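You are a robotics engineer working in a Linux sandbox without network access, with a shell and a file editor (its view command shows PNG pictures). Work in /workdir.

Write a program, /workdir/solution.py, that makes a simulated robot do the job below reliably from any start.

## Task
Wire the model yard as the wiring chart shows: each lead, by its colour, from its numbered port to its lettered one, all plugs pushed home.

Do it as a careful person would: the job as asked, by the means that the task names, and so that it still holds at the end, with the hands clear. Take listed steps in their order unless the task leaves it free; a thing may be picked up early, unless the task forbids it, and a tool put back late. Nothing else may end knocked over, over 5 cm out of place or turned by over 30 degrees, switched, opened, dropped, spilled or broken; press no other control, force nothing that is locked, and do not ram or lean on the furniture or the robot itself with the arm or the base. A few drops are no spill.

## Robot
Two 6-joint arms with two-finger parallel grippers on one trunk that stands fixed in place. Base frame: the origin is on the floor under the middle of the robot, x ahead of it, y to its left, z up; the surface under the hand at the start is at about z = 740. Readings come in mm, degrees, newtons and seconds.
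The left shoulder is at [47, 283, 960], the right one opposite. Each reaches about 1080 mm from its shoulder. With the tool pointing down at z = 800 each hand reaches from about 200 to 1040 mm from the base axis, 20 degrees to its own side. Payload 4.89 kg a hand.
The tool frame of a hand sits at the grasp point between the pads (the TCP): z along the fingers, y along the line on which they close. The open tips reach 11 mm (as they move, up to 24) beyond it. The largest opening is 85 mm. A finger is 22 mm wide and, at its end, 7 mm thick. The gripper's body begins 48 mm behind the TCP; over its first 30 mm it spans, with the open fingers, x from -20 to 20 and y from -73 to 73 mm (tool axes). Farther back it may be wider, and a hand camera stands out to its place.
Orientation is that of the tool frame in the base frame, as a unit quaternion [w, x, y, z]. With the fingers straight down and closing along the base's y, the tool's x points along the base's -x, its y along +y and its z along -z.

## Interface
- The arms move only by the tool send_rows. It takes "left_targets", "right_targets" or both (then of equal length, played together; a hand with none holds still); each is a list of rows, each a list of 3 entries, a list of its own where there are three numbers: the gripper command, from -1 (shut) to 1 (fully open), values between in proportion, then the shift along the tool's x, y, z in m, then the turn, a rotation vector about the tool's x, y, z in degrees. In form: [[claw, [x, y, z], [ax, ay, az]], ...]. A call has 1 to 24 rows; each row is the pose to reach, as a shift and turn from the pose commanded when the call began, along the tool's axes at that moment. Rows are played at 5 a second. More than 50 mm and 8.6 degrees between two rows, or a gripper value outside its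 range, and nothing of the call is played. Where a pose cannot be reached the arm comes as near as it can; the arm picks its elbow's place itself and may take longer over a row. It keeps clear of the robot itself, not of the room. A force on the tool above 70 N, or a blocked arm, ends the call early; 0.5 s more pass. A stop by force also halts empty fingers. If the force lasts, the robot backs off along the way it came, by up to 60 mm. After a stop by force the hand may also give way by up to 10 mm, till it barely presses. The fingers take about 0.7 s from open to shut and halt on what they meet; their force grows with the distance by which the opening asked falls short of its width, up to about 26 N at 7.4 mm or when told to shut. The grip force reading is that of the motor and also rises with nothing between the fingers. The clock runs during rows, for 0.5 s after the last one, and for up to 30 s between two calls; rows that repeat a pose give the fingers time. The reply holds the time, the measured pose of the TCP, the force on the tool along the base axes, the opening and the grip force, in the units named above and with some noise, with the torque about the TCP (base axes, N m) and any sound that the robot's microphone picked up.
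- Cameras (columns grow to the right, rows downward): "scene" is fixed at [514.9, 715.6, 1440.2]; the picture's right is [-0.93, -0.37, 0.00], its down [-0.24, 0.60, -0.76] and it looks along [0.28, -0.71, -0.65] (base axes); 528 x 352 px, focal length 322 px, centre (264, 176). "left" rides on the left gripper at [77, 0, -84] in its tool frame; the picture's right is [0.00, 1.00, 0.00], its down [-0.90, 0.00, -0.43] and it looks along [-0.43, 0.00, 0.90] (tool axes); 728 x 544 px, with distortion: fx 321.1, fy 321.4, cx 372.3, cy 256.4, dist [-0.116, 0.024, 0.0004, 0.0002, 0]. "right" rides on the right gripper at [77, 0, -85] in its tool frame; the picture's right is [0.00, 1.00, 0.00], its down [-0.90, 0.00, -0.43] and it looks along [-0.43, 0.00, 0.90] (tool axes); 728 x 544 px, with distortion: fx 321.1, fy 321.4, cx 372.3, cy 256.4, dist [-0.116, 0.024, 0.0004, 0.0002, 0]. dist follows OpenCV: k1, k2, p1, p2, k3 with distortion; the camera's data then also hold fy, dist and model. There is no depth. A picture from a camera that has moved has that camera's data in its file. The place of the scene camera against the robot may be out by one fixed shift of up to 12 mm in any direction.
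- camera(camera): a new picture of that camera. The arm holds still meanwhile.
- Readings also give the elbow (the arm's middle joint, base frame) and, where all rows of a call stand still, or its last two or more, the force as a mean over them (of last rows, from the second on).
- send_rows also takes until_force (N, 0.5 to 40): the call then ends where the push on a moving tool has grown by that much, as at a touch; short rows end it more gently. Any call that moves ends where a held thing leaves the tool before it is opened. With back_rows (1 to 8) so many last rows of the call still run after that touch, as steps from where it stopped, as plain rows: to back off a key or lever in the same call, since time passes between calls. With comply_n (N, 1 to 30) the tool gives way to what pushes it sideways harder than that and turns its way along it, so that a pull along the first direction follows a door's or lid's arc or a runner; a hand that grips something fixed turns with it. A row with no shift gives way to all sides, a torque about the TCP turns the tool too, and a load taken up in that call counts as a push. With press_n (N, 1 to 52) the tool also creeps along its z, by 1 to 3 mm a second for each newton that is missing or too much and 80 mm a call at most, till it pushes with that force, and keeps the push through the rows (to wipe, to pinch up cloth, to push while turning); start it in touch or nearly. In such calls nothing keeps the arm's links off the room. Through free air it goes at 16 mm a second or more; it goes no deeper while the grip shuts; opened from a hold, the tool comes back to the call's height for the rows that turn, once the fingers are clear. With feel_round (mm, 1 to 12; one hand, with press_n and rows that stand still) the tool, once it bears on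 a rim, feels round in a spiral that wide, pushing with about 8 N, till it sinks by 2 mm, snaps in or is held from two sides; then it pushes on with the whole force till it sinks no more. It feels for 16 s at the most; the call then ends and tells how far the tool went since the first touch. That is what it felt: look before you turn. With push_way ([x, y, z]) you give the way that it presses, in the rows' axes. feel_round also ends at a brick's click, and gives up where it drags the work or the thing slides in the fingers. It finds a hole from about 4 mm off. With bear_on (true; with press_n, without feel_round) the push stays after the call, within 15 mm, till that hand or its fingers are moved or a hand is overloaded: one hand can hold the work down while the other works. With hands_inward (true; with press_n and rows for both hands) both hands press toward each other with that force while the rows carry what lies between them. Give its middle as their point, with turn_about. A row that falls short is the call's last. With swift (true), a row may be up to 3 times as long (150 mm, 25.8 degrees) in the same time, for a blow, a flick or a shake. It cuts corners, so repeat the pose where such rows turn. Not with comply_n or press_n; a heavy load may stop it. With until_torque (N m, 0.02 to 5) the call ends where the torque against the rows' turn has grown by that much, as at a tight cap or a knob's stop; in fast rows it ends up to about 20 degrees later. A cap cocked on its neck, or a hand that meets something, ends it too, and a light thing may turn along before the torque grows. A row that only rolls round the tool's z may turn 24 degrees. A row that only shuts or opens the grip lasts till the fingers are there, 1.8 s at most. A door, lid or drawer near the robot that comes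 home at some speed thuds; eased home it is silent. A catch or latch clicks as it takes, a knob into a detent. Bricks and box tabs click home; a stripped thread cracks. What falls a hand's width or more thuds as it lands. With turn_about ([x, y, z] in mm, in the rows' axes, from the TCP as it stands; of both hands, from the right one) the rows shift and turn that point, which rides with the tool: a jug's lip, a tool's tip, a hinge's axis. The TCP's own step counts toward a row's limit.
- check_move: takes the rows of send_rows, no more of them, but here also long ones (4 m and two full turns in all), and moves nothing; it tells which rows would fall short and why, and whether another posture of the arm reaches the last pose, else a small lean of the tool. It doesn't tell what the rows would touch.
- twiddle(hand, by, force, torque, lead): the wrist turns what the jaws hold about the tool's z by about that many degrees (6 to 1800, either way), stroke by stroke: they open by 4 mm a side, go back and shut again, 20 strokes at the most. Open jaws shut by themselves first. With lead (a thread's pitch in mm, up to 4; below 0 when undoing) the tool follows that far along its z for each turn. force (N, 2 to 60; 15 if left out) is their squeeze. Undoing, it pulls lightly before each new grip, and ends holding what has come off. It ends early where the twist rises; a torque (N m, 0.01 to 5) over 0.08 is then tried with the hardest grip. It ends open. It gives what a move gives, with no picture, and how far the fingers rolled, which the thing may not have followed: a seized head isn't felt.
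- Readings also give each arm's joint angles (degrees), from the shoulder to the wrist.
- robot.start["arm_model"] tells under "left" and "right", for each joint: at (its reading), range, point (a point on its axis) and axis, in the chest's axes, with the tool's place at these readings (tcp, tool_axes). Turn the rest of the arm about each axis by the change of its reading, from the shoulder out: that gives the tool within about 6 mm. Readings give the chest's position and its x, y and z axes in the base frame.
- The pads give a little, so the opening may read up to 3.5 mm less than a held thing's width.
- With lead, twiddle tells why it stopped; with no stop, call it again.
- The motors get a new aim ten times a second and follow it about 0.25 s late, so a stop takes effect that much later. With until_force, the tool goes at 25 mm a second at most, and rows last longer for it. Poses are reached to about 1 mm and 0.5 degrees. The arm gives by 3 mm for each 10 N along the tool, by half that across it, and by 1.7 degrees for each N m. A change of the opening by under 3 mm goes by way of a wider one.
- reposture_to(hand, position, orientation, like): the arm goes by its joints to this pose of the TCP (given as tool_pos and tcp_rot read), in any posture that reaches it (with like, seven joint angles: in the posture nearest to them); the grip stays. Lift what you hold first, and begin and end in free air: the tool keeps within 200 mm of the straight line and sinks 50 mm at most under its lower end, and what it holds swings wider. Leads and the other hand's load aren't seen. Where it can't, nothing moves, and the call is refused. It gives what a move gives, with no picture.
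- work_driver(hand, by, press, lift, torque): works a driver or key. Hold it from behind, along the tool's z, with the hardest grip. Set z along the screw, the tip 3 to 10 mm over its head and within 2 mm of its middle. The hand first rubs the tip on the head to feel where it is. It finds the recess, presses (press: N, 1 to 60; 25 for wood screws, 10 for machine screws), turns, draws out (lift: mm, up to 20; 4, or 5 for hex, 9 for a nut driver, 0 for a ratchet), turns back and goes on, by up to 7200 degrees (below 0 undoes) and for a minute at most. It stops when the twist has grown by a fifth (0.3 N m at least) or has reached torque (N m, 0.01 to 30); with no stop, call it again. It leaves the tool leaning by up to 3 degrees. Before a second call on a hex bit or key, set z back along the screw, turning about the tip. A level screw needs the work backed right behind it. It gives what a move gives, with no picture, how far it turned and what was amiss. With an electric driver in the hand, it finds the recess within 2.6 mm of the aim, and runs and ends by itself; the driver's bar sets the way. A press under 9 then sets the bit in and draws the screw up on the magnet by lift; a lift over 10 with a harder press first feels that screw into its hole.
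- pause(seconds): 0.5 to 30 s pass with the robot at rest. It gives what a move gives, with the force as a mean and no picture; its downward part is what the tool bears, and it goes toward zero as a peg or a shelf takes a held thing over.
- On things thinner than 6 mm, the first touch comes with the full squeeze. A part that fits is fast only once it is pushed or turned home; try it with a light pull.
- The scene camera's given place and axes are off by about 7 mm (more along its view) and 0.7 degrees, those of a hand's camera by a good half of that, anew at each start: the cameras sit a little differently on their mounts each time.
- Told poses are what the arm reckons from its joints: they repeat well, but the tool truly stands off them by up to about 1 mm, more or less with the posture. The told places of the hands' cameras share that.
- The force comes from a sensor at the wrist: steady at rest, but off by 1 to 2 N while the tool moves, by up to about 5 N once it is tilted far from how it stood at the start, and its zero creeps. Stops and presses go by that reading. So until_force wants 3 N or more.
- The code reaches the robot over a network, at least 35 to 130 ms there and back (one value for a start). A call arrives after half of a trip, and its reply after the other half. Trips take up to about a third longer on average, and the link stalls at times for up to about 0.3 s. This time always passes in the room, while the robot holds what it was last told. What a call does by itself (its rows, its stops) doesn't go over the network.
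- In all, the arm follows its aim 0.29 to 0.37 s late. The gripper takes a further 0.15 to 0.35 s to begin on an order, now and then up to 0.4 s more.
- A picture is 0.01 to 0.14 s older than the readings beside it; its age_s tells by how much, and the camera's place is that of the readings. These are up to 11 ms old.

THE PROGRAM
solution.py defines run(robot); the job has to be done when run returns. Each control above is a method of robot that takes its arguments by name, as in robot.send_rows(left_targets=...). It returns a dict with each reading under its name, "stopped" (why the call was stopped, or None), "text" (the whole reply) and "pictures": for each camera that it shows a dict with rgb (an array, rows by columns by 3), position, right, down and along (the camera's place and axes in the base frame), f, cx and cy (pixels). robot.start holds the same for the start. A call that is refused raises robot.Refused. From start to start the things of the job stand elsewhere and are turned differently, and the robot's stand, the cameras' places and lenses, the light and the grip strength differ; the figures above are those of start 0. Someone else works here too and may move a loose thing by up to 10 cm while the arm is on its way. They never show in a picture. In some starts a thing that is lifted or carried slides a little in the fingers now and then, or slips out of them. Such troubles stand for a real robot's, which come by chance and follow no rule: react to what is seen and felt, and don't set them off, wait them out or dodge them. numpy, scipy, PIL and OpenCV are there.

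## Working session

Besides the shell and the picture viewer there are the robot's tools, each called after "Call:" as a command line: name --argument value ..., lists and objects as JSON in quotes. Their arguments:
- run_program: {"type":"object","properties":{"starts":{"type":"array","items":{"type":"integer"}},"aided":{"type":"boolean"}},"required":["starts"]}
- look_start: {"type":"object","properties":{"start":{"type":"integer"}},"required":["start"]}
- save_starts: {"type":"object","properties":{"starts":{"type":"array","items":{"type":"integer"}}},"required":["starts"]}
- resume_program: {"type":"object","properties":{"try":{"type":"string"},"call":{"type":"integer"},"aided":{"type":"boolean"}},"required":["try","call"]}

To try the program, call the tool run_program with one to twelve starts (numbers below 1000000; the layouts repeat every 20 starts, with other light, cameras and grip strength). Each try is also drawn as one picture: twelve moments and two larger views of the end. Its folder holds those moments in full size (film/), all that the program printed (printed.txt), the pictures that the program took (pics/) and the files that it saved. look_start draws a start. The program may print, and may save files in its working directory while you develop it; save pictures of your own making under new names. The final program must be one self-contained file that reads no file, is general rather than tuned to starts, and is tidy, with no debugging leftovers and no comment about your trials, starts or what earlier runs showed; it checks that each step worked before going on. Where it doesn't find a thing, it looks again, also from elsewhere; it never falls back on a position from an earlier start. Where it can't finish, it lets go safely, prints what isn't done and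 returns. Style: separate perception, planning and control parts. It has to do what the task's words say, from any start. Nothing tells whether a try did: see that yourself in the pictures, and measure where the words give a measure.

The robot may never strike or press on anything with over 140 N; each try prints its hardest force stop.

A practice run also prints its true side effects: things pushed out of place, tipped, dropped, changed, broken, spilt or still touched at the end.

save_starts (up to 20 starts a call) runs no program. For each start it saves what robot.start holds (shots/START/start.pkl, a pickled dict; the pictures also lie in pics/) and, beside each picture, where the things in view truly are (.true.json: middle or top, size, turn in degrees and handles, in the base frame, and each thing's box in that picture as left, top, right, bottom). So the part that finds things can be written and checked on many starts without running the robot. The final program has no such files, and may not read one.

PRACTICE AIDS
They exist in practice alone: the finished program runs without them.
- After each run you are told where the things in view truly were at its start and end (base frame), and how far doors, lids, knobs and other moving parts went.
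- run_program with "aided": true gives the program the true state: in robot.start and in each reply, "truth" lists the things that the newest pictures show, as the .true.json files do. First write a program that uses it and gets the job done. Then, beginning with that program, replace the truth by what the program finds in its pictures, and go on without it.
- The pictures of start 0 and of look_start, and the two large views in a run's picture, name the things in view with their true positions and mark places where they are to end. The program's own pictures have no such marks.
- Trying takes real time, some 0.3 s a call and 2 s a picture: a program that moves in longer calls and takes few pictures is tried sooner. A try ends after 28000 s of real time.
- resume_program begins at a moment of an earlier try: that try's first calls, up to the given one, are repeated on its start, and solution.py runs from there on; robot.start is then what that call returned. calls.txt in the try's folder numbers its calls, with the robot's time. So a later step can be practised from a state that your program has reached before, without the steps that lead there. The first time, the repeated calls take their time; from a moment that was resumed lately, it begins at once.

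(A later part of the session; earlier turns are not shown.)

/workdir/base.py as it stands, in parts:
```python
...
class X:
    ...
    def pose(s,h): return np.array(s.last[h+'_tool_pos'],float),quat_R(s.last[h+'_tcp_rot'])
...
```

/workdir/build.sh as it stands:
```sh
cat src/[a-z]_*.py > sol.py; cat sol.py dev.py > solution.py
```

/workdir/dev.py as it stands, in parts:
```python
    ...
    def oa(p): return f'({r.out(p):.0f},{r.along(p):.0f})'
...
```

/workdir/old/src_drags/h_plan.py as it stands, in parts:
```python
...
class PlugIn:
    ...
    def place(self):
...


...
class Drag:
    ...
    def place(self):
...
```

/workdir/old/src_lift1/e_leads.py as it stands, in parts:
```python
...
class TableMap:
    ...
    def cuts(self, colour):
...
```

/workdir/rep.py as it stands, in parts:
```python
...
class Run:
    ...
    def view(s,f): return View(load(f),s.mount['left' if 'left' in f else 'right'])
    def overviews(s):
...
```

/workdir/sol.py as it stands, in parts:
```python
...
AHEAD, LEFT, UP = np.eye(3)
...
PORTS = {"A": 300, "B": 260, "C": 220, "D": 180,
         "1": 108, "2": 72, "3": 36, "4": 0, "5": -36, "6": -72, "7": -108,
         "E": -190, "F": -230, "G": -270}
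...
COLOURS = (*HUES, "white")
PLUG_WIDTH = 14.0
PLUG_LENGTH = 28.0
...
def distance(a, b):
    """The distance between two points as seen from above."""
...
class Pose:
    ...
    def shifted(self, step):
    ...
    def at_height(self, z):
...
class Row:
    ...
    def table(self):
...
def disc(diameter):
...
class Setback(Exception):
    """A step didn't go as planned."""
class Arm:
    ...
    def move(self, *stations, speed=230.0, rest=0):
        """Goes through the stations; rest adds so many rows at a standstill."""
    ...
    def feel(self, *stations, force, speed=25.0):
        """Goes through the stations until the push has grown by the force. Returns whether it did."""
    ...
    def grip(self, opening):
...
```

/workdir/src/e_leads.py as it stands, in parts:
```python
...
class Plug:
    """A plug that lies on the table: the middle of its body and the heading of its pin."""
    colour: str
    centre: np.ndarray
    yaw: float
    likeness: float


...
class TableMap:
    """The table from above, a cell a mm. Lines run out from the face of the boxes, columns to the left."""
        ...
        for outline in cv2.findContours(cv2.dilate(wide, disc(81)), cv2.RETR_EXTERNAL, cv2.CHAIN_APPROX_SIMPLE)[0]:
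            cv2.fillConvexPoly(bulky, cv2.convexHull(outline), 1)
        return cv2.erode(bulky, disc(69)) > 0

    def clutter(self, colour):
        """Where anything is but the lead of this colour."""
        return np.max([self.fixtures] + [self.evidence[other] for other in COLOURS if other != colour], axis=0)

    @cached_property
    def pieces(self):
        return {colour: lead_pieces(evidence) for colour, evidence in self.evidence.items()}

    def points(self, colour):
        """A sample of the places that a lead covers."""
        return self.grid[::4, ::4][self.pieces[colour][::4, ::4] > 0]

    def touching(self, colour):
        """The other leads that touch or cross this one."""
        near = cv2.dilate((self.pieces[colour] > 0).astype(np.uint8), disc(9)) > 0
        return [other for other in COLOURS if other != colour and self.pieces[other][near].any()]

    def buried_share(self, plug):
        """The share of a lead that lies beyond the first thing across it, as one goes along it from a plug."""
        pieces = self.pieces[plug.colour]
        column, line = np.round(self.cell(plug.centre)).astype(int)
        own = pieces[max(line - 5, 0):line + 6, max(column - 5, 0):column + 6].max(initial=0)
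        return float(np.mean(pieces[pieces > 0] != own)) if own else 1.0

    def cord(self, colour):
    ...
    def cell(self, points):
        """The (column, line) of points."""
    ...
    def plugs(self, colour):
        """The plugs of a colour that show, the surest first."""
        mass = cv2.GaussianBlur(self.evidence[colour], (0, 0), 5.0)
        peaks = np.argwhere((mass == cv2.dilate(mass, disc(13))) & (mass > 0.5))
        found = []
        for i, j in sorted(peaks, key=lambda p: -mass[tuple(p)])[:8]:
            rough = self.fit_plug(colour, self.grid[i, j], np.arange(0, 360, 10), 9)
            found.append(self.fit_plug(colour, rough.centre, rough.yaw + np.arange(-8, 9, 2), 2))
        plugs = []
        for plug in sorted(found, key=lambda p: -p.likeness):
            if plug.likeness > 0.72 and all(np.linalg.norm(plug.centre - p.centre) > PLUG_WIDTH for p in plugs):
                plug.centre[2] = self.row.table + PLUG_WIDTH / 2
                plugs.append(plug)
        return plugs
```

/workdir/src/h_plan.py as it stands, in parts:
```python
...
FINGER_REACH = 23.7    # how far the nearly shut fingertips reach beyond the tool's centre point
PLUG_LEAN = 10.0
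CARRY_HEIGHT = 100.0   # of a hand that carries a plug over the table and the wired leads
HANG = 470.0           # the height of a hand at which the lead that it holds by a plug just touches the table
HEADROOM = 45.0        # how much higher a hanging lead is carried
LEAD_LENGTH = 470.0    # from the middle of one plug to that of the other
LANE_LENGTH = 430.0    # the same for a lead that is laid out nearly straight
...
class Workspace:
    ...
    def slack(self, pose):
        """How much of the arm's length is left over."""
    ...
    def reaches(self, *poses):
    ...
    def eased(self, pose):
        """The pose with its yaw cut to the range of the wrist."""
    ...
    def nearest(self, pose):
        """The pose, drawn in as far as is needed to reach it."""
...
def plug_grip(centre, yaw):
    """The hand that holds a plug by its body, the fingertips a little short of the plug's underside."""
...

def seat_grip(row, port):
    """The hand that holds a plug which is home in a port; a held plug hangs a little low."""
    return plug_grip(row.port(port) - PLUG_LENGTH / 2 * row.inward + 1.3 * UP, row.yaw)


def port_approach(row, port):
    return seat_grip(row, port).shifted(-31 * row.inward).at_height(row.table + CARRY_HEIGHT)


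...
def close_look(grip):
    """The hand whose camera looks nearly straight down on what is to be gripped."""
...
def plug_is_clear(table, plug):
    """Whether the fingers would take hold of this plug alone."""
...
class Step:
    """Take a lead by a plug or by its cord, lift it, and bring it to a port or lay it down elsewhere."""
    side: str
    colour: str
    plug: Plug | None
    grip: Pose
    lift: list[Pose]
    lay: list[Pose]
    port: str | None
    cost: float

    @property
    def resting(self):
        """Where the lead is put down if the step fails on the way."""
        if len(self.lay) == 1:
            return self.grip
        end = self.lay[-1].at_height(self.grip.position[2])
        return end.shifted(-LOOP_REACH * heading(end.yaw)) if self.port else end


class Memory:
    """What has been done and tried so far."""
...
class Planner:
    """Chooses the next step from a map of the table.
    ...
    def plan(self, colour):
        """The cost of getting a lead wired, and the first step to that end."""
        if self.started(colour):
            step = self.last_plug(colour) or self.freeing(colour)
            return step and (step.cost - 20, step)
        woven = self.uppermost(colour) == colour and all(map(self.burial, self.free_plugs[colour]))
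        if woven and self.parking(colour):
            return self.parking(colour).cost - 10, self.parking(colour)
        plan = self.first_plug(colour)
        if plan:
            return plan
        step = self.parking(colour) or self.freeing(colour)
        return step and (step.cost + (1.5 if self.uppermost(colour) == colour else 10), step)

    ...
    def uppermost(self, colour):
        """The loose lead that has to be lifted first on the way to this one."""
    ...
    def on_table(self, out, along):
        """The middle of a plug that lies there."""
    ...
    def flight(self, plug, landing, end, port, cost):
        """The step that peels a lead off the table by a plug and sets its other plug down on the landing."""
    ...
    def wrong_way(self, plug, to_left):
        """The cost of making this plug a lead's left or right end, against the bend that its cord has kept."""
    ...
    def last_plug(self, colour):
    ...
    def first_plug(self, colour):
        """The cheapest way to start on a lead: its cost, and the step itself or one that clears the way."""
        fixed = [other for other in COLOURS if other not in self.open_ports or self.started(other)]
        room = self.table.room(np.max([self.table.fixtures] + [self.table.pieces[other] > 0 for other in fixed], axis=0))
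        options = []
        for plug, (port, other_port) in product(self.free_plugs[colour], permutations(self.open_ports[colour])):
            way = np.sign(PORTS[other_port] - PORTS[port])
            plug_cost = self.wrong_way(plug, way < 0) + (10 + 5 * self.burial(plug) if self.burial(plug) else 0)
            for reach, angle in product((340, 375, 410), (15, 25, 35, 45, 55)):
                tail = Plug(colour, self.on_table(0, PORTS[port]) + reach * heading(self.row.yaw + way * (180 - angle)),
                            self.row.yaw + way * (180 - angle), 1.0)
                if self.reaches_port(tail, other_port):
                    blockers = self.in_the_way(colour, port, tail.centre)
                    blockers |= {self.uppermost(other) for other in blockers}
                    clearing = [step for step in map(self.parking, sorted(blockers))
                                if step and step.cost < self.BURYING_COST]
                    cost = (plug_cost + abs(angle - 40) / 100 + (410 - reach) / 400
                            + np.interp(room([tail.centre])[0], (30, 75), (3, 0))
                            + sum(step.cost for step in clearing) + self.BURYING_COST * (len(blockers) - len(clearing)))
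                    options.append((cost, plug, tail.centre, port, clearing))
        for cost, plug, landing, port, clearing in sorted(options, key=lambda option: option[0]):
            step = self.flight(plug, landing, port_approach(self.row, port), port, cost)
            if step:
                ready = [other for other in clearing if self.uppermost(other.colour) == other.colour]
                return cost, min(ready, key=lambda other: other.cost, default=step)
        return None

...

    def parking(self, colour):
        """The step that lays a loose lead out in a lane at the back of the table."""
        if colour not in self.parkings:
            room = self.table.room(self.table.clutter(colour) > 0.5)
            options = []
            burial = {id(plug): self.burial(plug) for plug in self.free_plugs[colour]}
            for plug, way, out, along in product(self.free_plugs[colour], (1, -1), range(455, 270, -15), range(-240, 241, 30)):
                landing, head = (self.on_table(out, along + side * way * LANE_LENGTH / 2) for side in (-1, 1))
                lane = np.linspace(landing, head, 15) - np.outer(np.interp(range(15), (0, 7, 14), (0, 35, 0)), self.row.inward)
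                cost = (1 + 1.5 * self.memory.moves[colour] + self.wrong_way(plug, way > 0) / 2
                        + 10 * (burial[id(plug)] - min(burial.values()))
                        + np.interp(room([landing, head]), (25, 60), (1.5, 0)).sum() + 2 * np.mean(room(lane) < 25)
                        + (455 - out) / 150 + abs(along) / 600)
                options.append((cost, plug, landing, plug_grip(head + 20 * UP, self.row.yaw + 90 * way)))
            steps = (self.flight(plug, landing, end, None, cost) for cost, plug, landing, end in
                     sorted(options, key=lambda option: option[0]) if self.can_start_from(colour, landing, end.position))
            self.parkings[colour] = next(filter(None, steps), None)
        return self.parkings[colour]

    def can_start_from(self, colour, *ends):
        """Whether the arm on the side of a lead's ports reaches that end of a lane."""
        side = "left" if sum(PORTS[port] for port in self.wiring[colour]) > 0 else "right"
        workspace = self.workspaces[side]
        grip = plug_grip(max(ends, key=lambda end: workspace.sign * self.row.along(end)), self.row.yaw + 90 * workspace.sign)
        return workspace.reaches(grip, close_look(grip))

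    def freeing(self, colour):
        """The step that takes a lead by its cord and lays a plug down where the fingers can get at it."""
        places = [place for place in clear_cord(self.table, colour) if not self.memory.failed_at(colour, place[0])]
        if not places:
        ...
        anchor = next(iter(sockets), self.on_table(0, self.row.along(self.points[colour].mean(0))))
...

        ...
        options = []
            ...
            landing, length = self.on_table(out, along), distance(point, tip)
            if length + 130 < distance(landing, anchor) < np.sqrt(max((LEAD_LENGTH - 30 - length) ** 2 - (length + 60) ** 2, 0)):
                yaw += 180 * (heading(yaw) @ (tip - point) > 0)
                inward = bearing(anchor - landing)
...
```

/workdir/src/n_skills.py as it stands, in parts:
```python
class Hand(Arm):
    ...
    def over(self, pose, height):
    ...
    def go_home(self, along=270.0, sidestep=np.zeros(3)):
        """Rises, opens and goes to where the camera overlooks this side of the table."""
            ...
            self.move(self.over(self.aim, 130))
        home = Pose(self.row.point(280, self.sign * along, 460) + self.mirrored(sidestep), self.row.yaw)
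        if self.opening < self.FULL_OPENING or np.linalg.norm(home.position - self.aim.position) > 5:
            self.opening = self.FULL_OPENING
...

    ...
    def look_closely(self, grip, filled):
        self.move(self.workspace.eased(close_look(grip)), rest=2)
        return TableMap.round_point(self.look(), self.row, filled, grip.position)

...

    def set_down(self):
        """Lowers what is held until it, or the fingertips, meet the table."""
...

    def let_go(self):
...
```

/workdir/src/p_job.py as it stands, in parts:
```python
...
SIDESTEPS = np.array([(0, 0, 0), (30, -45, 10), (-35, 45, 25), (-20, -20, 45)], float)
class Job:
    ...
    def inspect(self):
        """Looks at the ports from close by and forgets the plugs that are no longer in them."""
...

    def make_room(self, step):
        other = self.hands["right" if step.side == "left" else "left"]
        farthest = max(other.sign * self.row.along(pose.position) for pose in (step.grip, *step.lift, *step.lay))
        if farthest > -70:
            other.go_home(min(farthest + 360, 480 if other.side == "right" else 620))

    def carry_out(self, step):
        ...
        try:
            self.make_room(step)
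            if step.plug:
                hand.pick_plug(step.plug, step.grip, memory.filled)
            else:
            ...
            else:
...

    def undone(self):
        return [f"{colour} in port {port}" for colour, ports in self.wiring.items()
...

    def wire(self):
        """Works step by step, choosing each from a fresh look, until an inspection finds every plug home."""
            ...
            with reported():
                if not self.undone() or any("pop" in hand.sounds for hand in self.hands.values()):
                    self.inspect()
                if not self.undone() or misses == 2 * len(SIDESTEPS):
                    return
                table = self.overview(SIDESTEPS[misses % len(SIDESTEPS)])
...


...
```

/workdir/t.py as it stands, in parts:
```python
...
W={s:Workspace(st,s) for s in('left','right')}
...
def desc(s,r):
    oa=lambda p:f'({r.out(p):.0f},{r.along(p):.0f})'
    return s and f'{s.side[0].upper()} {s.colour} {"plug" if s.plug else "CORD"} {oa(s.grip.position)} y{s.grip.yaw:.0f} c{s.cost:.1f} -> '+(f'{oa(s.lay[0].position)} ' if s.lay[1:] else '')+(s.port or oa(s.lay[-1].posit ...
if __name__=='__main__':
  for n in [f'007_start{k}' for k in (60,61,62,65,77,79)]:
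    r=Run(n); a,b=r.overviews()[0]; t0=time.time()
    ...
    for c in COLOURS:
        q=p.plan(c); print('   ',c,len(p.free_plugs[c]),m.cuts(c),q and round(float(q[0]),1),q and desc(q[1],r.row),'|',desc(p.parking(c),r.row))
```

```bash
cd /workdir && cat > ed.py <<'E'
def sub(f,a,b):
    s=open(f).read(); assert s.count(a)==1,(f,a,s.count(a)); open(f,'w').write(s.replace(a,b))
E
python - <<'E'
from ed import sub
f='src/h_plan.py'
sub(f,'''            if length + 130 < distance(landing, anchor) < np.sqrt(max((LEAD_LENGTH - 30 - length) ** 2 - (length + 60) ** 2, 0)):
''','''            strained = sockets and np.hypot(distance(landing, anchor), length + 60) > LEAD_LENGTH - 30 - length
            if length + 130 < distance(landing, anchor) < 390 and not strained:
''')
sub(f,'''def seat_grip(row, port):
    """The hand that holds a plug which is home in a port; a held plug hangs a little low."""
    return plug_grip(row.port(port) - PLUG_LENGTH / 2 * row.inward + 1.3 * UP, row.yaw)


def port_approach(row, port):
    return seat_grip(row, port).shifted(-31 * row.inward).at_height(row.table + CARRY_HEIGHT)
''','''def seat_grip(row, port):
    """The hand that holds a plug which is home in a port; a held plug hangs a little low."""
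    return plug_grip(row.port(port) - PLUG_LENGTH / 2 * row.inward + 1.3 * UP, row.yaw)


def port_approach(row, port):
    return seat_grip(row, port).shifted(-STANDOFF * row.inward).at_height(row.table + CARRY_HEIGHT)
''')
sub(f,'''PLUG_LEAN = 10.0
''','''PLUG_LEAN = 10.0
STANDOFF = 31.0        # how far from its seat a plug is well clear of the boxes
''')
sub(f,'''    """Take a lead by a plug or by its cord, lift it, and bring it to a port or lay it down elsewhere."""''',
'''    """Take a lead by a plug or by its cord, lift it, and bring it to a port or lay it down elsewhere.

    source is the port that the plug has to be drawn out of first, if any.
    """''')
sub(f,'''    port: str | None
    cost: float
''','''    port: str | None
    cost: float
    source: str | None = None
''')
sub(f,'''            step = self.last_plug(colour) or self.freeing(colour)
''','''            gentle = self.table.pieces[colour].max() and len(np.unique(self.table.pieces[colour])) > 2 and not self.memory.moves[colour]
            step = self.last_plug(colour) or (gentle and self.freeing(colour)) or self.unplugging(colour)
''')
a=open(f).read()
i=a.index('    def parking(self, colour):'); j=a.index('    def can_start_from')
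a=a[:i]+'''    def parking(self, colour):
        if colour not in self.parkings:
            self.parkings[colour] = self.into_lane(colour, {self.burial(plug) + k / 1000: plug for k, plug in enumerate(self.free_plugs[colour])})
        return self.parkings[colour]

    def unplugging(self, colour):
        """The step that starts afresh on a half-wired lead whose other plug can't be taken."""
        port, = set(self.wiring[colour]) & set(self.memory.filled)
        drawn = Plug(colour, self.row.port(port) - (STANDOFF + PLUG_LENGTH / 2) * self.row.inward, self.row.yaw, 1.0)
        step = self.into_lane(colour, {0: drawn})
        return step and replace(step, source=port)

    def into_lane(self, colour, plugs):
        """The step that lays a lead out in a lane at the back of the table, by one of these plugs."""
        room = self.table.room(self.table.clutter(colour) > 0.5)
        options = []
        for burial, way, out, along in product(plugs, (1, -1), range(455, 270, -15), range(-240, 241, 30)):
            plug = plugs[burial]
            landing, head = (self.on_table(out, along + side * way * LANE_LENGTH / 2) for side in (-1, 1))
            lane = np.linspace(landing, head, 15) - np.outer(np.interp(range(15), (0, 7, 14), (0, 35, 0)), self.row.inward)
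            cost = (1 + 1.5 * self.memory.moves[colour] + self.wrong_way(plug, way > 0) / 2 + 10 * (burial - min(plugs))
                    + np.interp(room([landing, head]), (25, 60), (1.5, 0)).sum() + 2 * np.mean(room(lane) < 25)
                    + (455 - out) / 150 + abs(along) / 600)
            options.append((cost, plug, landing, plug_grip(head + 20 * UP, self.row.yaw + 90 * way)))
        steps = (self.flight(plug, landing, end, None, cost) for cost, plug, landing, end in
                 sorted(options, key=lambda option: option[0]) if self.can_start_from(colour, landing, end.position))
        return next(filter(None, steps), None)

'''+a[j:]
open(f,'w').write(a)
E
cat src/h_plan.py | sed -n 108,260p
```

```text
def clear_cord(table, colour):
    """The places, with their headings, where the fingers would take hold of this cord alone."""
    clutter, own = table.clutter(colour), table.evidence[colour]
    scenery = table.scenery.astype(np.float32)
    return [place for place in table.cord(colour)
            if covered(table, scenery, *place, (-16, 17), (-30, 31)) < 20
            and covered(table, clutter, *place, (-14, 15), (-15, 16)) < 8
            and covered(table, own, *place, (-12, 13), (10, 17)) < 12
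            and covered(table, own, *place, (-12, 13), (-16, -9)) < 12]


@dataclass
class Step:
    """Take a lead by a plug or by its cord, lift it, and bring it to a port or lay it down elsewhere.

    source is the port that the plug has to be drawn out of first, if any.
    """
    side: str
    colour: str
    plug: Plug | None
    grip: Pose
    lift: list[Pose]
    lay: list[Pose]
    port: str | None
    cost: float
    source: str | None = None

    @property
    def resting(self):
        """Where the lead is put down if the step fails on the way."""
        if len(self.lay) == 1:
            return self.grip
        end = self.lay[-1].at_height(self.grip.position[2])
        return end.shifted(-LOOP_REACH * heading(end.yaw)) if self.port else end


class Memory:
    """What has been done and tried so far."""

    def __init__(self):
        self.filled = {}
        self.moves = Counter()
        self.failures = []

    def failed_at(self, colour, point):
        return sum(c == colour and distance(p, point) < 14 for c, p in self.failures)


class Planner:
    """Chooses the next step from a map of the table.

    Leads that slide over each other get tangled, so each is lifted clear by one plug, the uppermost first.
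    A wired lead loops over the table in front of its ports; the loose leads that lie there are first parked
    in lanes at the back. Costs count roughly in extra steps.
    """
    BURYING_COST = 5.0

    def __init__(self, table, wiring, workspaces, memory):
        self.table, self.row, self.wiring = table, table.row, wiring
        self.workspaces, self.memory = workspaces, memory
        self.open_ports = {colour: sorted(set(ports) - set(memory.filled), key=PORTS.get)
                           for colour, ports in wiring.items() if set(ports) - set(memory.filled)}
        self.plugs = {colour: table.plugs(colour)[:len(ports)] for colour, ports in self.open_ports.items()}
        self.free_plugs = {colour: [plug for plug in plugs if plug_is_clear(table, plug)
                                    and memory.failed_at(colour, plug.centre) < 2]
                           for colour, plugs in self.plugs.items()}
        self.points = {colour: table.points(colour) for colour in self.open_ports}
        self.touching = {colour: table.touching(colour) for colour in self.open_ports}
        self.parkings = {}

    def next_step(self):
        plans = [plan for plan in map(self.plan, self.open_ports) if plan]
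        return min(plans, key=lambda plan: plan[0])[1] if plans else None

    def plan(self, colour):
        """The cost of getting a lead wired, and the first step to that end."""
        if self.started(colour):
            gentle = self.table.pieces[colour].max() and len(np.unique(self.table.pieces[colour])) > 2 and not self.memory.moves[colour]
            step = self.last_plug(colour) or (gentle and self.freeing(colour)) or self.unplugging(colour)
            return step and (step.cost - 20, step)
        woven = self.uppermost(colour) == colour and all(map(self.burial, self.free_plugs[colour]))
        if woven and self.parking(colour):
            return self.parking(colour).cost - 10, self.parking(colour)
        plan = self.first_plug(colour)
        if plan:
            return plan
        step = self.parking(colour) or self.freeing(colour)
        return step and (step.cost + (1.5 if self.uppermost(colour) == colour else 10), step)

    def started(self, colour):
        return len(self.open_ports[colour]) == 1

    def burial(self, plug):
        """From 0, if nothing lies on a lead, to 1, if something does right behind this plug."""
        return self.table.buried_share(plug) if self.touching[plug.colour] else 0.0

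    def uppermost(self, colour):
        """The loose lead that has to be lifted first on the way to this one."""
        def depth(lead):
            burial = min(map(self.burial, self.free_plugs[lead]), default=2.0)
            return burial and burial + 0.1 * self.memory.moves[lead]

        loose = [other for other in self.touching[colour] if other in self.open_ports and not self.started(other)]
        top = min([colour, *loose], key=depth)
        return colour if top == colour else self.uppermost(top)

    def on_table(self, out, along):
        """The middle of a plug that lies there."""
        return self.row.point(out, along, PLUG_WIDTH / 2)

    def with_arm(self, colour, plug, grip, peel, lay, port, cost):
        """The step with the arm that reaches all of it best, if any does."""
        steps = []
        for side, workspace in self.workspaces.items():
            start = workspace.unwound(grip)
            poses = [start, close_look(start), *lay] + ([seat_grip(self.row, port)] if port else [])
            if workspace.reaches(*poses):
                lift = [workspace.nearest(replace(start, position=point)) for point in peel]
                step = Step(side, colour, plug, start, [start.shifted(45 * UP), *lift], lay, port, cost)
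                steps.append((min(map(workspace.slack, poses)), step))
        return max(steps, key=lambda choice: choice[0])[1] if steps else None

    def flight(self, plug, landing, end, port, cost):
        """The step that peels a lead off the table by a plug and sets its other plug down on the landing."""
        points = self.points[plug.colour]
        middle = points.mean(0) if len(points) else plug.centre
        tail = next((other.centre for other in self.plugs[plug.colour] if other is not plug), middle)
        peel = [np.r_[point[:2], self.row.table + height]
                for point, height in ((middle, HANG / 2), (tail, HANG - 20), (tail, HANG + HEADROOM))]
        touchdown = Pose(np.r_[landing[:2], self.row.table + HANG], bearing(end.position - landing), PLUG_LEAN)
        return self.with_arm(plug.colour, plug, plug_grip(plug.centre, plug.yaw), peel, laying(touchdown, end), port, cost)

    def wrong_way(self, plug, to_left):
        """The cost of making this plug a lead's left or right end, against the bend that its cord has kept."""
        others = [other for other in self.plugs[plug.colour] if other is not plug]
        if not others or not len(self.points[plug.colour]):
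            return 0.5
        bulge = np.cross(others[0].centre - plug.centre, self.points[plug.colour].mean(0) - plug.centre)[2]
        return 0.0 if (bulge < 0) == to_left else 2.0

    # -- wiring

    def reaches_port(self, plug, port):
        grip = plug_grip(plug.centre, plug.yaw)
        return any(w.reaches(grip, close_look(grip), seat_grip(self.row, port)) for w in self.workspaces.values())

    def last_plug(self, colour):
        port, = self.open_ports[colour]
        for plug in self.free_plugs[colour]:
            return self.with_arm(colour, plug, plug_grip(plug.centre, plug.yaw),
                                 [np.r_[plug.centre[:2], self.row.table + CARRY_HEIGHT]],
                                 [port_approach(self.row, port)], port, 0.0)
```

```bash
cd /workdir && python - <<'E'
from ed import sub
f='src/e_leads.py'
sub(f,'''    """A plug that lies on the table: the middle of its body and the heading of its pin."""
    colour: str
    centre: np.ndarray
    yaw: float
    likeness: float
''','''    """A loose plug: the middle of its body and the heading of its pin.

    burial is the share of its lead that lies beyond the first place where another lead crosses over it.
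    """
    colour: str
    centre: np.ndarray
    yaw: float
    likeness: float = 1.0
    burial: float = 0.0
''')
sub(f,'''    def touching(self, colour):
        """The other leads that touch or cross this one."""
        near = cv2.dilate((self.pieces[colour] > 0).astype(np.uint8), disc(9)) > 0
        return [other for other in COLOURS if other != colour and self.pieces[other][near].any()]

    def buried_share(self, plug):
        """The share of a lead that lies beyond the first thing across it, as one goes along it from a plug."""
        pieces = self.pieces[plug.colour]
        column, line = np.round(self.cell(plug.centre)).astype(int)
        own = pieces[max(line - 5, 0):line + 6, max(column - 5, 0):column + 6].max(initial=0)
        return float(np.mean(pieces[pieces > 0] != own)) if own else 1.0
''','''    @cached_property
    def touching(self):
        """For each lead, the others that touch or cross it."""
        near = {colour: cv2.dilate((pieces > 0).astype(np.uint8), disc(9)) > 0 for colour, pieces in self.pieces.items()}
        return {colour: [other for other in COLOURS if other != colour and self.pieces[other][near[colour]].any()]
                for colour in COLOURS}

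    def burial(self, plug):
        pieces = self.pieces[plug.colour]
        column, line = np.round(self.cell(plug.centre)).astype(int)
        own = pieces[max(line - 5, 0):line + 6, max(column - 5, 0):column + 6].max(initial=0)
        return float(np.mean(pieces[pieces > 0] != own)) if self.touching[plug.colour] else 0.0
''')
sub(f,'''                plug.centre[2] = self.row.table + PLUG_WIDTH / 2
''','''                plug.centre[2] = self.row.table + PLUG_WIDTH / 2
                plug.burial = self.burial(plug)
''')
f='src/h_plan.py'
sub(f,'''        self.touching = {colour: table.touching(colour) for colour in self.open_ports}
''','')
sub(f,'''            gentle = self.table.pieces[colour].max() and len(np.unique(self.table.pieces[colour])) > 2 and not self.memory.moves[colour]
            step = self.last_plug(colour) or (gentle and self.freeing(colour)) or self.unplugging(colour)
            return step and (step.cost - 20, step)
        woven = self.uppermost(colour) == colour and all(map(self.burial, self.free_plugs[colour]))
        if woven and self.parking(colour):
''','''            pinned = any(plug.burial for plug in self.plugs[colour]) and not self.memory.moves[colour]
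            step = self.last_plug(colour) or (pinned and self.freeing(colour)) or self.unplugging(colour)
            return step and (step.cost - 20, step)
        woven = self.uppermost(colour) == colour and all(plug.burial for plug in self.free_plugs[colour])
        if woven and self.memory.moves[colour] < 3 and self.parking(colour):
''')
sub(f,'''    def burial(self, plug):
        """From 0, if nothing lies on a lead, to 1, if something does right behind this plug."""
        return self.table.buried_share(plug) if self.touching[plug.colour] else 0.0

''','')
sub(f,"burial = min(map(self.burial, self.free_plugs[lead]), default=2.0)","burial = min((plug.burial for plug in self.free_plugs[lead]), default=2.0)")
sub(f,"in self.touching[colour] if","in self.table.touching[colour] if")
sub(f,"(10 + 5 * self.burial(plug) if self.burial(plug) else 0)","(10 + 5 * plug.burial if plug.burial else 0)")
sub(f,"self.into_lane(colour, {self.burial(plug) + k / 1000: plug for k, plug in enumerate(self.free_plugs[colour])})","self.into_lane(colour, self.free_plugs[colour])")
sub(f,"self.row.yaw, 1.0)\n        step = self.into_lane(colour, {0: drawn})","self.row.yaw)\n        step = self.into_lane(colour, [drawn])")
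sub(f,"self.row.yaw + way * (180 - angle), 1.0)","self.row.yaw + way * (180 - angle))")
sub(f,'''        for burial, way, out, along in product(plugs, (1, -1), range(455, 270, -15), range(-240, 241, 30)):
            plug = plugs[burial]
''','''        least_burial = min((plug.burial for plug in plugs), default=0)
        for plug, way, out, along in product(plugs, (1, -1), range(455, 270, -15), range(-240, 241, 30)):
''')
sub(f,"10 * (burial - min(plugs))","10 * (plug.burial - least_burial)")
f='src/n_skills.py'
sub(f,'''    def set_down(self):''','''    def take_seated(self, port):
        """Takes hold of the plug in a port."""
        seat = seat_grip(self.row, port)
        self.opening = self.PLUG_OPENING - 2
        self.place(self.over(seat, CARRY_HEIGHT + 10), seat.shifted(18 * UP))
        if self.feel(seat, force=8):
            raise Setback(f"the fingers met something beside port {port}")
        self.grip(0)

    def press_again(self, port):
        """Makes sure that the plug in a port is right home. Returns whether there is one."""
        self.take_seated(port)
        found = self.width > PLUG_WIDTH - 2
        if found:
            self.feel(self.aim.shifted(12 * self.row.inward), force=14, speed=15)
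        self.let_go()
        return found

    def unplug(self, port):
        self.take_seated(port)
        if abs(self.width - PLUG_WIDTH) > 1.2:
            raise Setback(f"the fingers closed to {self.width} mm on the plug in port {port}")
        self.move(self.aim.shifted(-STANDOFF * self.row.inward), speed=40)

    def set_down(self):''')
f='src/p_job.py'
sub(f,'''            if step.plug:
                hand.pick_plug''','''            if step.source:
                hand.unplug(step.source)
                del memory.filled[step.source]
            elif step.plug:
                hand.pick_plug''')
sub(f,'''    def undone(self):''','''    def press_all(self):
        """Presses each plug once more, since a tug at its lead may have loosened it unheard and unseen."""
        for side, hand in self.hands.items():
            ports = [port for port in PORTS if side == max(
                self.hands, key=lambda name: self.hands[name].workspace.slack(seat_grip(self.row, port)))]
            self.make_room(side, [seat_grip(self.row, port) for port in ports])
            for port in ports:
                try:
                    if not hand.press_again(port):
                        print(f"port {port} is empty")
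                        del self.memory.filled[port]
                except Setback as setback:
                    print(setback)
                    hand.let_go()
            hand.go_home()

    def undone(self):''')
sub(f,'''    def make_room(self, step):
        other = self.hands["right" if step.side == "left" else "left"]
        farthest = max(other.sign * self.row.along(pose.position) for pose in (step.grip, *step.lift, *step.lay))
''','''    def make_room(self, side, poses):
        """Takes the other hand out of the way of one that is to go through these poses."""
        other = self.hands["right" if side == "left" else "left"]
        farthest = max((other.sign * self.row.along(pose.position) for pose in poses), default=-np.inf)
''')
sub(f,"self.make_room(step)","self.make_room(step.side, [step.grip, *step.lift, *step.lay])")
sub(f,'''                if not self.undone() or any("pop" in hand.sounds for hand in self.hands.values()):
                    self.inspect()
                if not self.undone() or misses == 2 * len(SIDESTEPS):
''','''                if not self.undone() or self.heard_pop():
                    self.inspect()
                if not self.undone():
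                    self.press_all()
                if self.heard_pop():
                    continue
                if not self.undone() or misses == 2 * len(SIDESTEPS):
''')
sub(f,'''    def wire(self):''','''    def heard_pop(self):
        """Whether a plug was heard to leave its port since the last inspection."""
        return any("pop" in hand.sounds for hand in self.hands.values())

    def wire(self):''')
sub('t.py',"len(p.free_plugs[c]),m.cuts(c),","[round(q.burial,2) for q in p.free_plugs[c]],p.uppermost(c),")
sub('t.py',"[f'007_start{k}' for k in (60,61,62,65,77,79)]","[f'007_start{k}' for k in (60,61,62,65,77,79)]+['008_start84','008_start97']")
sub('dev.py','''(s.port or oa(s.lay[-1].position))''','''(s.port or oa(s.lay[-1].position))+(f' from {s.source}' if s.source else '')+(f' b{s.plug.burial:.2f}' if s.plug and s.plug.burial else '')''')
E
sh build.sh && python t.py
```

```text
007_start60 [790.  -0. 773.] R yellow plug (111,-354) y-30 c1.1 -> (455,155) (455,-269) 3.4
    red [0.0, 0.0] red 2.0 L green plug (70,98) y-24 c1.0 -> (455,215) (455,-209) | R red plug (132,-69) y12 c1.0 -> (455,-215) (455,209)
    orange [0.0, 0.0] orange 3.2 R red plug (132,-69) y12 c1.0 -> (455,-215) (455,209) | R orange plug (122,25) y14 c1.0 -> (455,-215) (455,209)
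    yellow [0.6, 0.78] yellow -8.9 R yellow plug (111,-354) y-30 c1.1 -> (455,155) (455,-269) | R yellow plug (111,-354) y-30 c1.1 -> (455,155) (455,-269)
    green [0.0, 0.0] green 2.0 R orange plug (122,25) y14 c1.0 -> (455,-215) (455,209) | L green plug (70,98) y-24 c1.0 -> (455,215) (455,-209)
    blue [0.0] blue 2.0 L green plug (70,98) y-24 c1.0 -> (455,215) (455,-209) | L blue plug (116,328) y-10 c1.0 -> (455,215) (455,-209)
    purple [0.0, 0.0] purple 2.5 L purple plug (56,223) y-14 c1.0 -> (455,215) (455,-209) | L purple plug (56,223) y-14 c1.0 -> (455,215) (455,-209)
    white [0.68, 0.73] yellow 15.9 R red plug (132,-69) y12 c1.0 -> (455,-215) (455,209) | R white plug (93,-255) y22 c1.1 -> (455,155) (455,-269)
007_start61 [740.   1. 773.] R white plug (147,-176) y2 c1.1 -> (455,-185) (455,239) 3.0
    red [0.49, 0.67] white 18.7 L purple plug (50,234) y-14 c1.1 -> (455,-185) (455,239) | R red plug (124,-79) y22 c1.1 -> (440,-215) (440,209)
    orange [0.0, 0.0] orange 3.2 R white plug (147,-176) y2 c1.1 -> (455,-185) (455,239) | R orange plug (45,52) y-2 c1.1 -> (455,-185) (455,239)
    yellow [0.0, 0.0] yellow 7.2 R orange plug (45,52) y-2 c1.1 -> (455,-185) (455,239) | R yellow plug (75,-330) y2 c1.1 -> (455,185) (455,-239)
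    green [] orange 13.2 L green CORD (214,36) y-167 c3.2 -> (375,125) (307,90) | None
    blue [] purple 13.3 L blue CORD (188,270) y-2 c3.3 -> (325,100) (266,155) | None
    purple [0.0, 0.0] purple 2.4 R white plug (147,-176) y2 c1.1 -> (455,-185) (455,239) | L purple plug (50,234) y-14 c1.1 -> (455,-185) (455,239)
    white [0.0, 0.0] white 2.4 R white plug (147,-176) y2 c1.1 -> (455,-185) (455,239) | R white plug (147,-176) y2 c1.1 -> (455,-185) (455,239)
007_start62 [890. -99. 774.] R red plug (97,-69) y-12 c1.0 -> (455,-215) (455,209) 3.7
    red [0.0] red 2.5 R red plug (97,-69) y-12 c1.0 -> (455,-215) (455,209) | R red plug (97,-69) y-12 c1.0 -> (455,-215) (455,209)
    orange [0.53, 0.71] red 15.7 R red plug (97,-69) y-12 c1.0 -> (455,-215) (455,209) | R orange plug (70,33) y2 c1.0 -> (455,-215) (455,209)
    yellow [0.0] yellow 2.5 R yellow plug (31,-395) y-24 c1.0 -> (455,215) (455,-209) | R yellow plug (31,-395) y-24 c1.0 -> (455,215) (455,-209)
    green [0.32, 0.68] purple 11.0 L green plug (117,94) y-20 c1.0 -> (455,215) (455,-209) | L green plug (117,94) y-20 c1.0 -> (455,215) (455,-209)
    blue [0.0, 0.0] blue 6.0 L blue plug (112,291) y22 c6.0 -> (336,307) 2 | L blue plug (112,291) y22 c1.0 -> (455,215) (455,-209)
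    purple [0.0] purple 4.8 L purple CORD (106,120) y146 c3.3 -> (350,50) (279,69) | None
    white [0.0, 0.0] white 2.0 R red plug (97,-69) y-12 c1.0 -> (455,-215) (455,209) | R white plug (37,-135) y-10 c1.0 -> (455,-215) (455,209)
007_start65 [839.  -0. 773.] R green plug (126,117) y18 c1.0 -> (455,-215) (455,209) 3.8
    red [0.56, 0.44] red -8.9 R red plug (54,-121) y-16 c1.1 -> (455,155) (455,-269) | R red plug (54,-121) y-16 c1.1 -> (455,155) (455,-269)
    orange [0.49, 0.73] green 15.6 R white plug (79,-196) y-28 c1.0 -> (455,-215) (455,209) | R orange plug (65,19) y2 c1.0 -> (455,-215) (455,209)
    yellow [0.0, 0.0] yellow 2.5 R yellow plug (174,-277) y4 c1.0 -> (455,-215) (455,209) | R yellow plug (174,-277) y4 c1.0 -> (455,-215) (455,209)
    green [0.68, 0.4] green -9.0 R green plug (126,117) y18 c1.0 -> (455,-215) (455,209) | R green plug (126,117) y18 c1.0 -> (455,-215) (455,209)
    blue [0.0] blue 2.0 R green plug (126,117) y18 c1.0 -> (455,-215) (455,209) | L blue plug (60,351) y-20 c1.0 -> (455,215) (455,-209)
    purple [0.0, 0.0] purple 2.5 L purple plug (78,202) y-18 c1.0 -> (455,215) (455,-209) | L purple plug (78,202) y-18 c1.0 -> (455,215) (455,-209)
    white [0.0, 0.0] white 1.5 R red plug (54,-121) y-16 c1.1 -> (455,155) (455,-269) | R white plug (79,-196) y-28 c1.0 -> (455,-215) (455,209)
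007_start77 [790.   0. 773.] L orange plug (58,-29) y-12 c1.0 -> (455,215) (455,-209) 3.6
    red [0.45, 0.66] white 14.7 L blue plug (83,344) y22 c1.1 -> (455,-155) (455,269) | R red plug (166,-56) y6 c1.0 -> (455,-215) (455,209)
    orange [0.56] orange -9.0 L orange plug (58,-29) y-12 c1.0 -> (455,215) (455,-209) | L orange plug (58,-29) y-12 c1.0 -> (455,215) (455,-209)
    yellow [0.0, 0.0] yellow 8.3 L orange plug (58,-29) y-12 c1.0 -> (455,215) (455,-209) | R yellow plug (20,-330) y18 c1.0 -> (455,-215) (455,209)
    green [] orange 13.6 L green CORD (256,13) y-179 c3.6 -> (375,250) (266,144) | None
    blue [0.78, 0.22] blue -8.9 L blue plug (83,344) y22 c1.1 -> (455,-155) (455,269) | L blue plug (83,344) y22 c1.1 -> (455,-155) (455,269)
    purple [0.68, 0.62] blue 11.1 L purple plug (62,247) y-14 c1.1 -> (455,-155) (455,269) | L purple plug (62,247) y-14 c1.1 -> (455,-155) (455,269)
    white [0.0, 0.0] white 3.0 L orange plug (58,-29) y-12 c1.0 -> (455,215) (455,-209) | R white plug (131,-190) y-16 c1.0 -> (455,-215) (455,209)
007_start79 [740.  51. 773.] L purple plug (153,219) y18 c1.0 -> (455,-215) (455,209) 3.5
    red [0.0] red 2.2 L purple plug (153,219) y18 c1.0 -> (455,-215) (455,209) | R red plug (110,-92) y-2 c1.2 -> (440,-245) (440,179)
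    orange [0.47, 0.68] red 14.8 R red plug (110,-92) y-2 c1.2 -> (440,-245) (440,179) | R orange plug (106,13) y16 c1.0 -> (455,-215) (455,209)
    yellow [0.0, 0.0] yellow 2.5 L purple plug (153,219) y18 c1.0 -> (455,-215) (455,209) | R yellow plug (64,-399) y8 c1.1 -> (455,125) (455,-299)
    green [0.0, 0.0] green 3.2 L purple plug (153,219) y18 c1.0 -> (455,-215) (455,209) | L green plug (82,73) y8 c1.1 -> (455,125) (455,-299)
    blue [0.0, 0.0] blue 2.2 L purple plug (153,219) y18 c1.0 -> (455,-215) (455,209) | L blue plug (192,290) y-30 c1.1 -> (455,125) (455,-299)
    purple [0.0, 0.0] purple 3.5 R red plug (110,-92) y-2 c1.2 -> (440,-245) (440,179) | L purple plug (153,219) y18 c1.0 -> (455,-215) (455,209)
    white [0.53] red 14.9 R red plug (110,-92) y-2 c1.2 -> (440,-245) (440,179) | L white plug (55,-208) y-16 c1.2 -> (440,155) (440,-269)
008_start84 [841. -50. 773.] R red plug (71,-81) y-2 c1.0 -> (455,-215) (455,209) 3.7
    red [0.0, 0.0] red 2.5 R red plug (71,-81) y-2 c1.0 -> (455,-215) (455,209) | R red plug (71,-81) y-2 c1.0 -> (455,-215) (455,209)
    orange [0.0, 0.0] orange 2.0 R red plug (71,-81) y-2 c1.0 -> (455,-215) (455,209) | L orange plug (104,-15) y-24 c1.0 -> (455,215) (455,-209)
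    yellow [0.0, 0.0] yellow 2.5 R yellow plug (45,-334) y-2 c1.0 -> (455,-215) (455,209) | R yellow plug (45,-334) y-2 c1.0 -> (455,-215) (455,209)
    green [0.23, 0.77] blue 14.2 L blue plug (106,321) y32 c1.0 -> (455,215) (455,-209) | L green plug (93,97) y-24 c1.0 -> (455,215) (455,-209)
    blue [0.0, 0.0] blue 4.0 L blue plug (106,321) y32 c1.0 -> (455,215) (455,-209) | L blue plug (106,321) y32 c1.0 -> (455,215) (455,-209)
    purple [0.65, 0.69] orange 11.0 L purple plug (102,190) y22 c1.0 -> (455,215) (455,-209) | L purple plug (102,190) y22 c1.0 -> (455,215) (455,-209)
    white [0.0, 0.0] white 1.2 R red plug (71,-81) y-2 c1.0 -> (455,-215) (455,209) | R white plug (146,-180) y18 c1.0 -> (455,-215) (455,209)
008_start97 [789.   0. 773.] L orange plug (57,-30) y-14 c1.0 -> (455,215) (455,-209) 3.4
    red [0.44, 0.67] white 14.7 L blue plug (85,345) y22 c1.1 -> (455,-155) (455,269) | R red plug (165,-57) y6 c1.0 -> (455,-215) (455,209)
    orange [0.68, 0.57] orange -9.0 L orange plug (57,-30) y-14 c1.0 -> (455,215) (455,-209) | L orange plug (57,-30) y-14 c1.0 -> (455,215) (455,-209)
    yellow [0.0, 0.0] yellow 8.3 L orange plug (57,-30) y-14 c1.0 -> (455,215) (455,-209) | R yellow plug (20,-330) y18 c1.0 -> (455,-215) (455,209)
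    green [] orange 13.7 L green CORD (257,15) y-180 c3.7 -> (400,250) (287,150) | None
    blue [0.77, 0.23] blue -8.9 L blue plug (85,345) y22 c1.1 -> (455,-155) (455,269) | L blue plug (85,345) y22 c1.1 -> (455,-155) (455,269)
    purple [0.67, 0.6] blue 11.1 L purple plug (64,249) y-14 c1.1 -> (455,-155) (455,269) | L purple plug (64,249) y-14 c1.1 -> (455,-155) (455,269)
    white [0.0, 0.0] white 3.0 L orange plug (57,-30) y-14 c1.0 -> (455,215) (455,-209) | R white plug (130,-191) y-14 c1.0 -> (455,-215) (455,209)
```

```bash
cd /workdir && python - <<'E'
from ed import sub
f='src/e_leads.py'
sub(f,'''    def touching(self):
        """For each lead, the others that touch or cross it."""
        near = {colour: cv2.dilate((pieces > 0).astype(np.uint8), disc(9)) > 0 for colour, pieces in self.pieces.items()}
        return {colour: [other for other in COLOURS if other != colour and self.pieces[other][near[colour]].any()]
                for colour in COLOURS}
''','''    def covering(self):
        """For each lead, the others that lie across it: they touch more than one of its pieces."""
        near = {colour: cv2.dilate((pieces > 0).astype(np.uint8), disc(13)) > 0 for colour, pieces in self.pieces.items()}
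        return {colour: [other for other in COLOURS if other != colour and len(set(pieces[near[other]]) - {0}) > 1]
                for colour, pieces in self.pieces.items()}
''')
sub(f,"if self.touching[plug.colour]","if self.covering[plug.colour]")
sub('src/h_plan.py',"self.table.touching[colour]","self.table.covering[colour]")
E
sh build.sh; cat > t5.py <<'E'
from t import *
r=Run('007_start62'); a,b=r.overviews()[0]
m=TableMap([r.view(a),r.view(b)],r.row)
p=Planner(m,wiring,W,Memory())
print(m.covering)
for q in p.plugs['purple']:
    g=plug_grip(q.centre,q.yaw)
    print(q,r.row.out(q.centre),plug_is_clear(m,q),[(s,w.slack(g),w.slack(close_look(g)),w.reaches(g,close_look(g))) for s,w in W.items()])
for port in PORTS: print(port,[round(w.slack(seat_grip(r.row,port))) for w in W.values()])
E
python t5.py
```

```text
{'red': [], 'orange': ['red'], 'yellow': [], 'green': ['purple'], 'blue': [], 'purple': [], 'white': []}
Plug(colour='purple', centre=array([868.72221699,  37.04802408, 747.53776731]), yaw=np.float64(-28.0), likeness=0.9272658824920654, burial=0.0) 21.030508887761766 False [('left', np.float64(78.23386903992252), np.float64(-10.263877989118669), False), ('right', np.float64(20.543851011957713), np.float64(-32.05183637898517), False)]
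Plug(colour='purple', centre=array([838.80585189,  -9.00348911, 747.53776731]), yaw=np.float64(-28.0), likeness=0.9263882040977478, burial=0.0) 50.999999999999986 True [('left', np.float64(83.99874796118888), np.float64(-4.671709049778883), False), ('right', np.float64(70.45047192200366), np.float64(15.256799355022054), False)]
A [125, -65]
B [113, -41]
C [99, -17]
D [84, 6]
1 [52, 43]
2 [34, 60]
3 [15, 76]
4 [-4, 91]
5 [-25, 104]
6 [-47, 116]
7 [-69, 126]
E [-123, 144]
F [-151, 150]
G [-180, 153]
```

```bash
cd /workdir && python - <<'E'
from ed import sub
f='src/h_plan.py'
sub(f,"poses = [start, close_look(start), *lay]","poses = [start, start.shifted(50 * UP), *lay]")
sub(f,"w.reaches(grip, close_look(grip), seat_grip(self.row, port))","w.reaches(grip, grip.shifted(50 * UP), seat_grip(self.row, port))")
sub(f,"workspace.reaches(grip, close_look(grip))","workspace.reaches(grip)")
sub('src/n_skills.py',"self.workspace.eased(close_look(grip))","self.workspace.nearest(close_look(grip))")
E
sh build.sh; python t.py | grep -v "^  "
```

```text
007_start60 [790.  -0. 773.] R yellow plug (111,-354) y-30 c1.1 -> (455,155) (455,-269) 3.9
007_start61 [740.   1. 773.] L white plug (129,-226) y2 c1.1 -> (455,185) (455,-239) 3.6
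007_start62 [890. -99. 774.] L purple plug (56,93) y-28 c1.0 -> (455,215) (455,-209) 3.7
007_start65 [839.  -0. 773.] L red plug (54,-121) y-16 c1.0 -> (455,215) (455,-209) 3.4
007_start77 [790.   0. 773.] L orange plug (58,-29) y-12 c1.0 -> (455,215) (455,-209) 3.1
007_start79 [740.  51. 773.] R green plug (92,126) y8 c1.0 -> (455,-215) (455,209) 3.4
008_start84 [841. -50. 773.] L green plug (93,97) y-24 c1.0 -> (455,215) (455,-209) 3.5
008_start97 [789.   0. 773.] L orange plug (57,-30) y-14 c1.0 -> (455,215) (455,-209) 3.3
```

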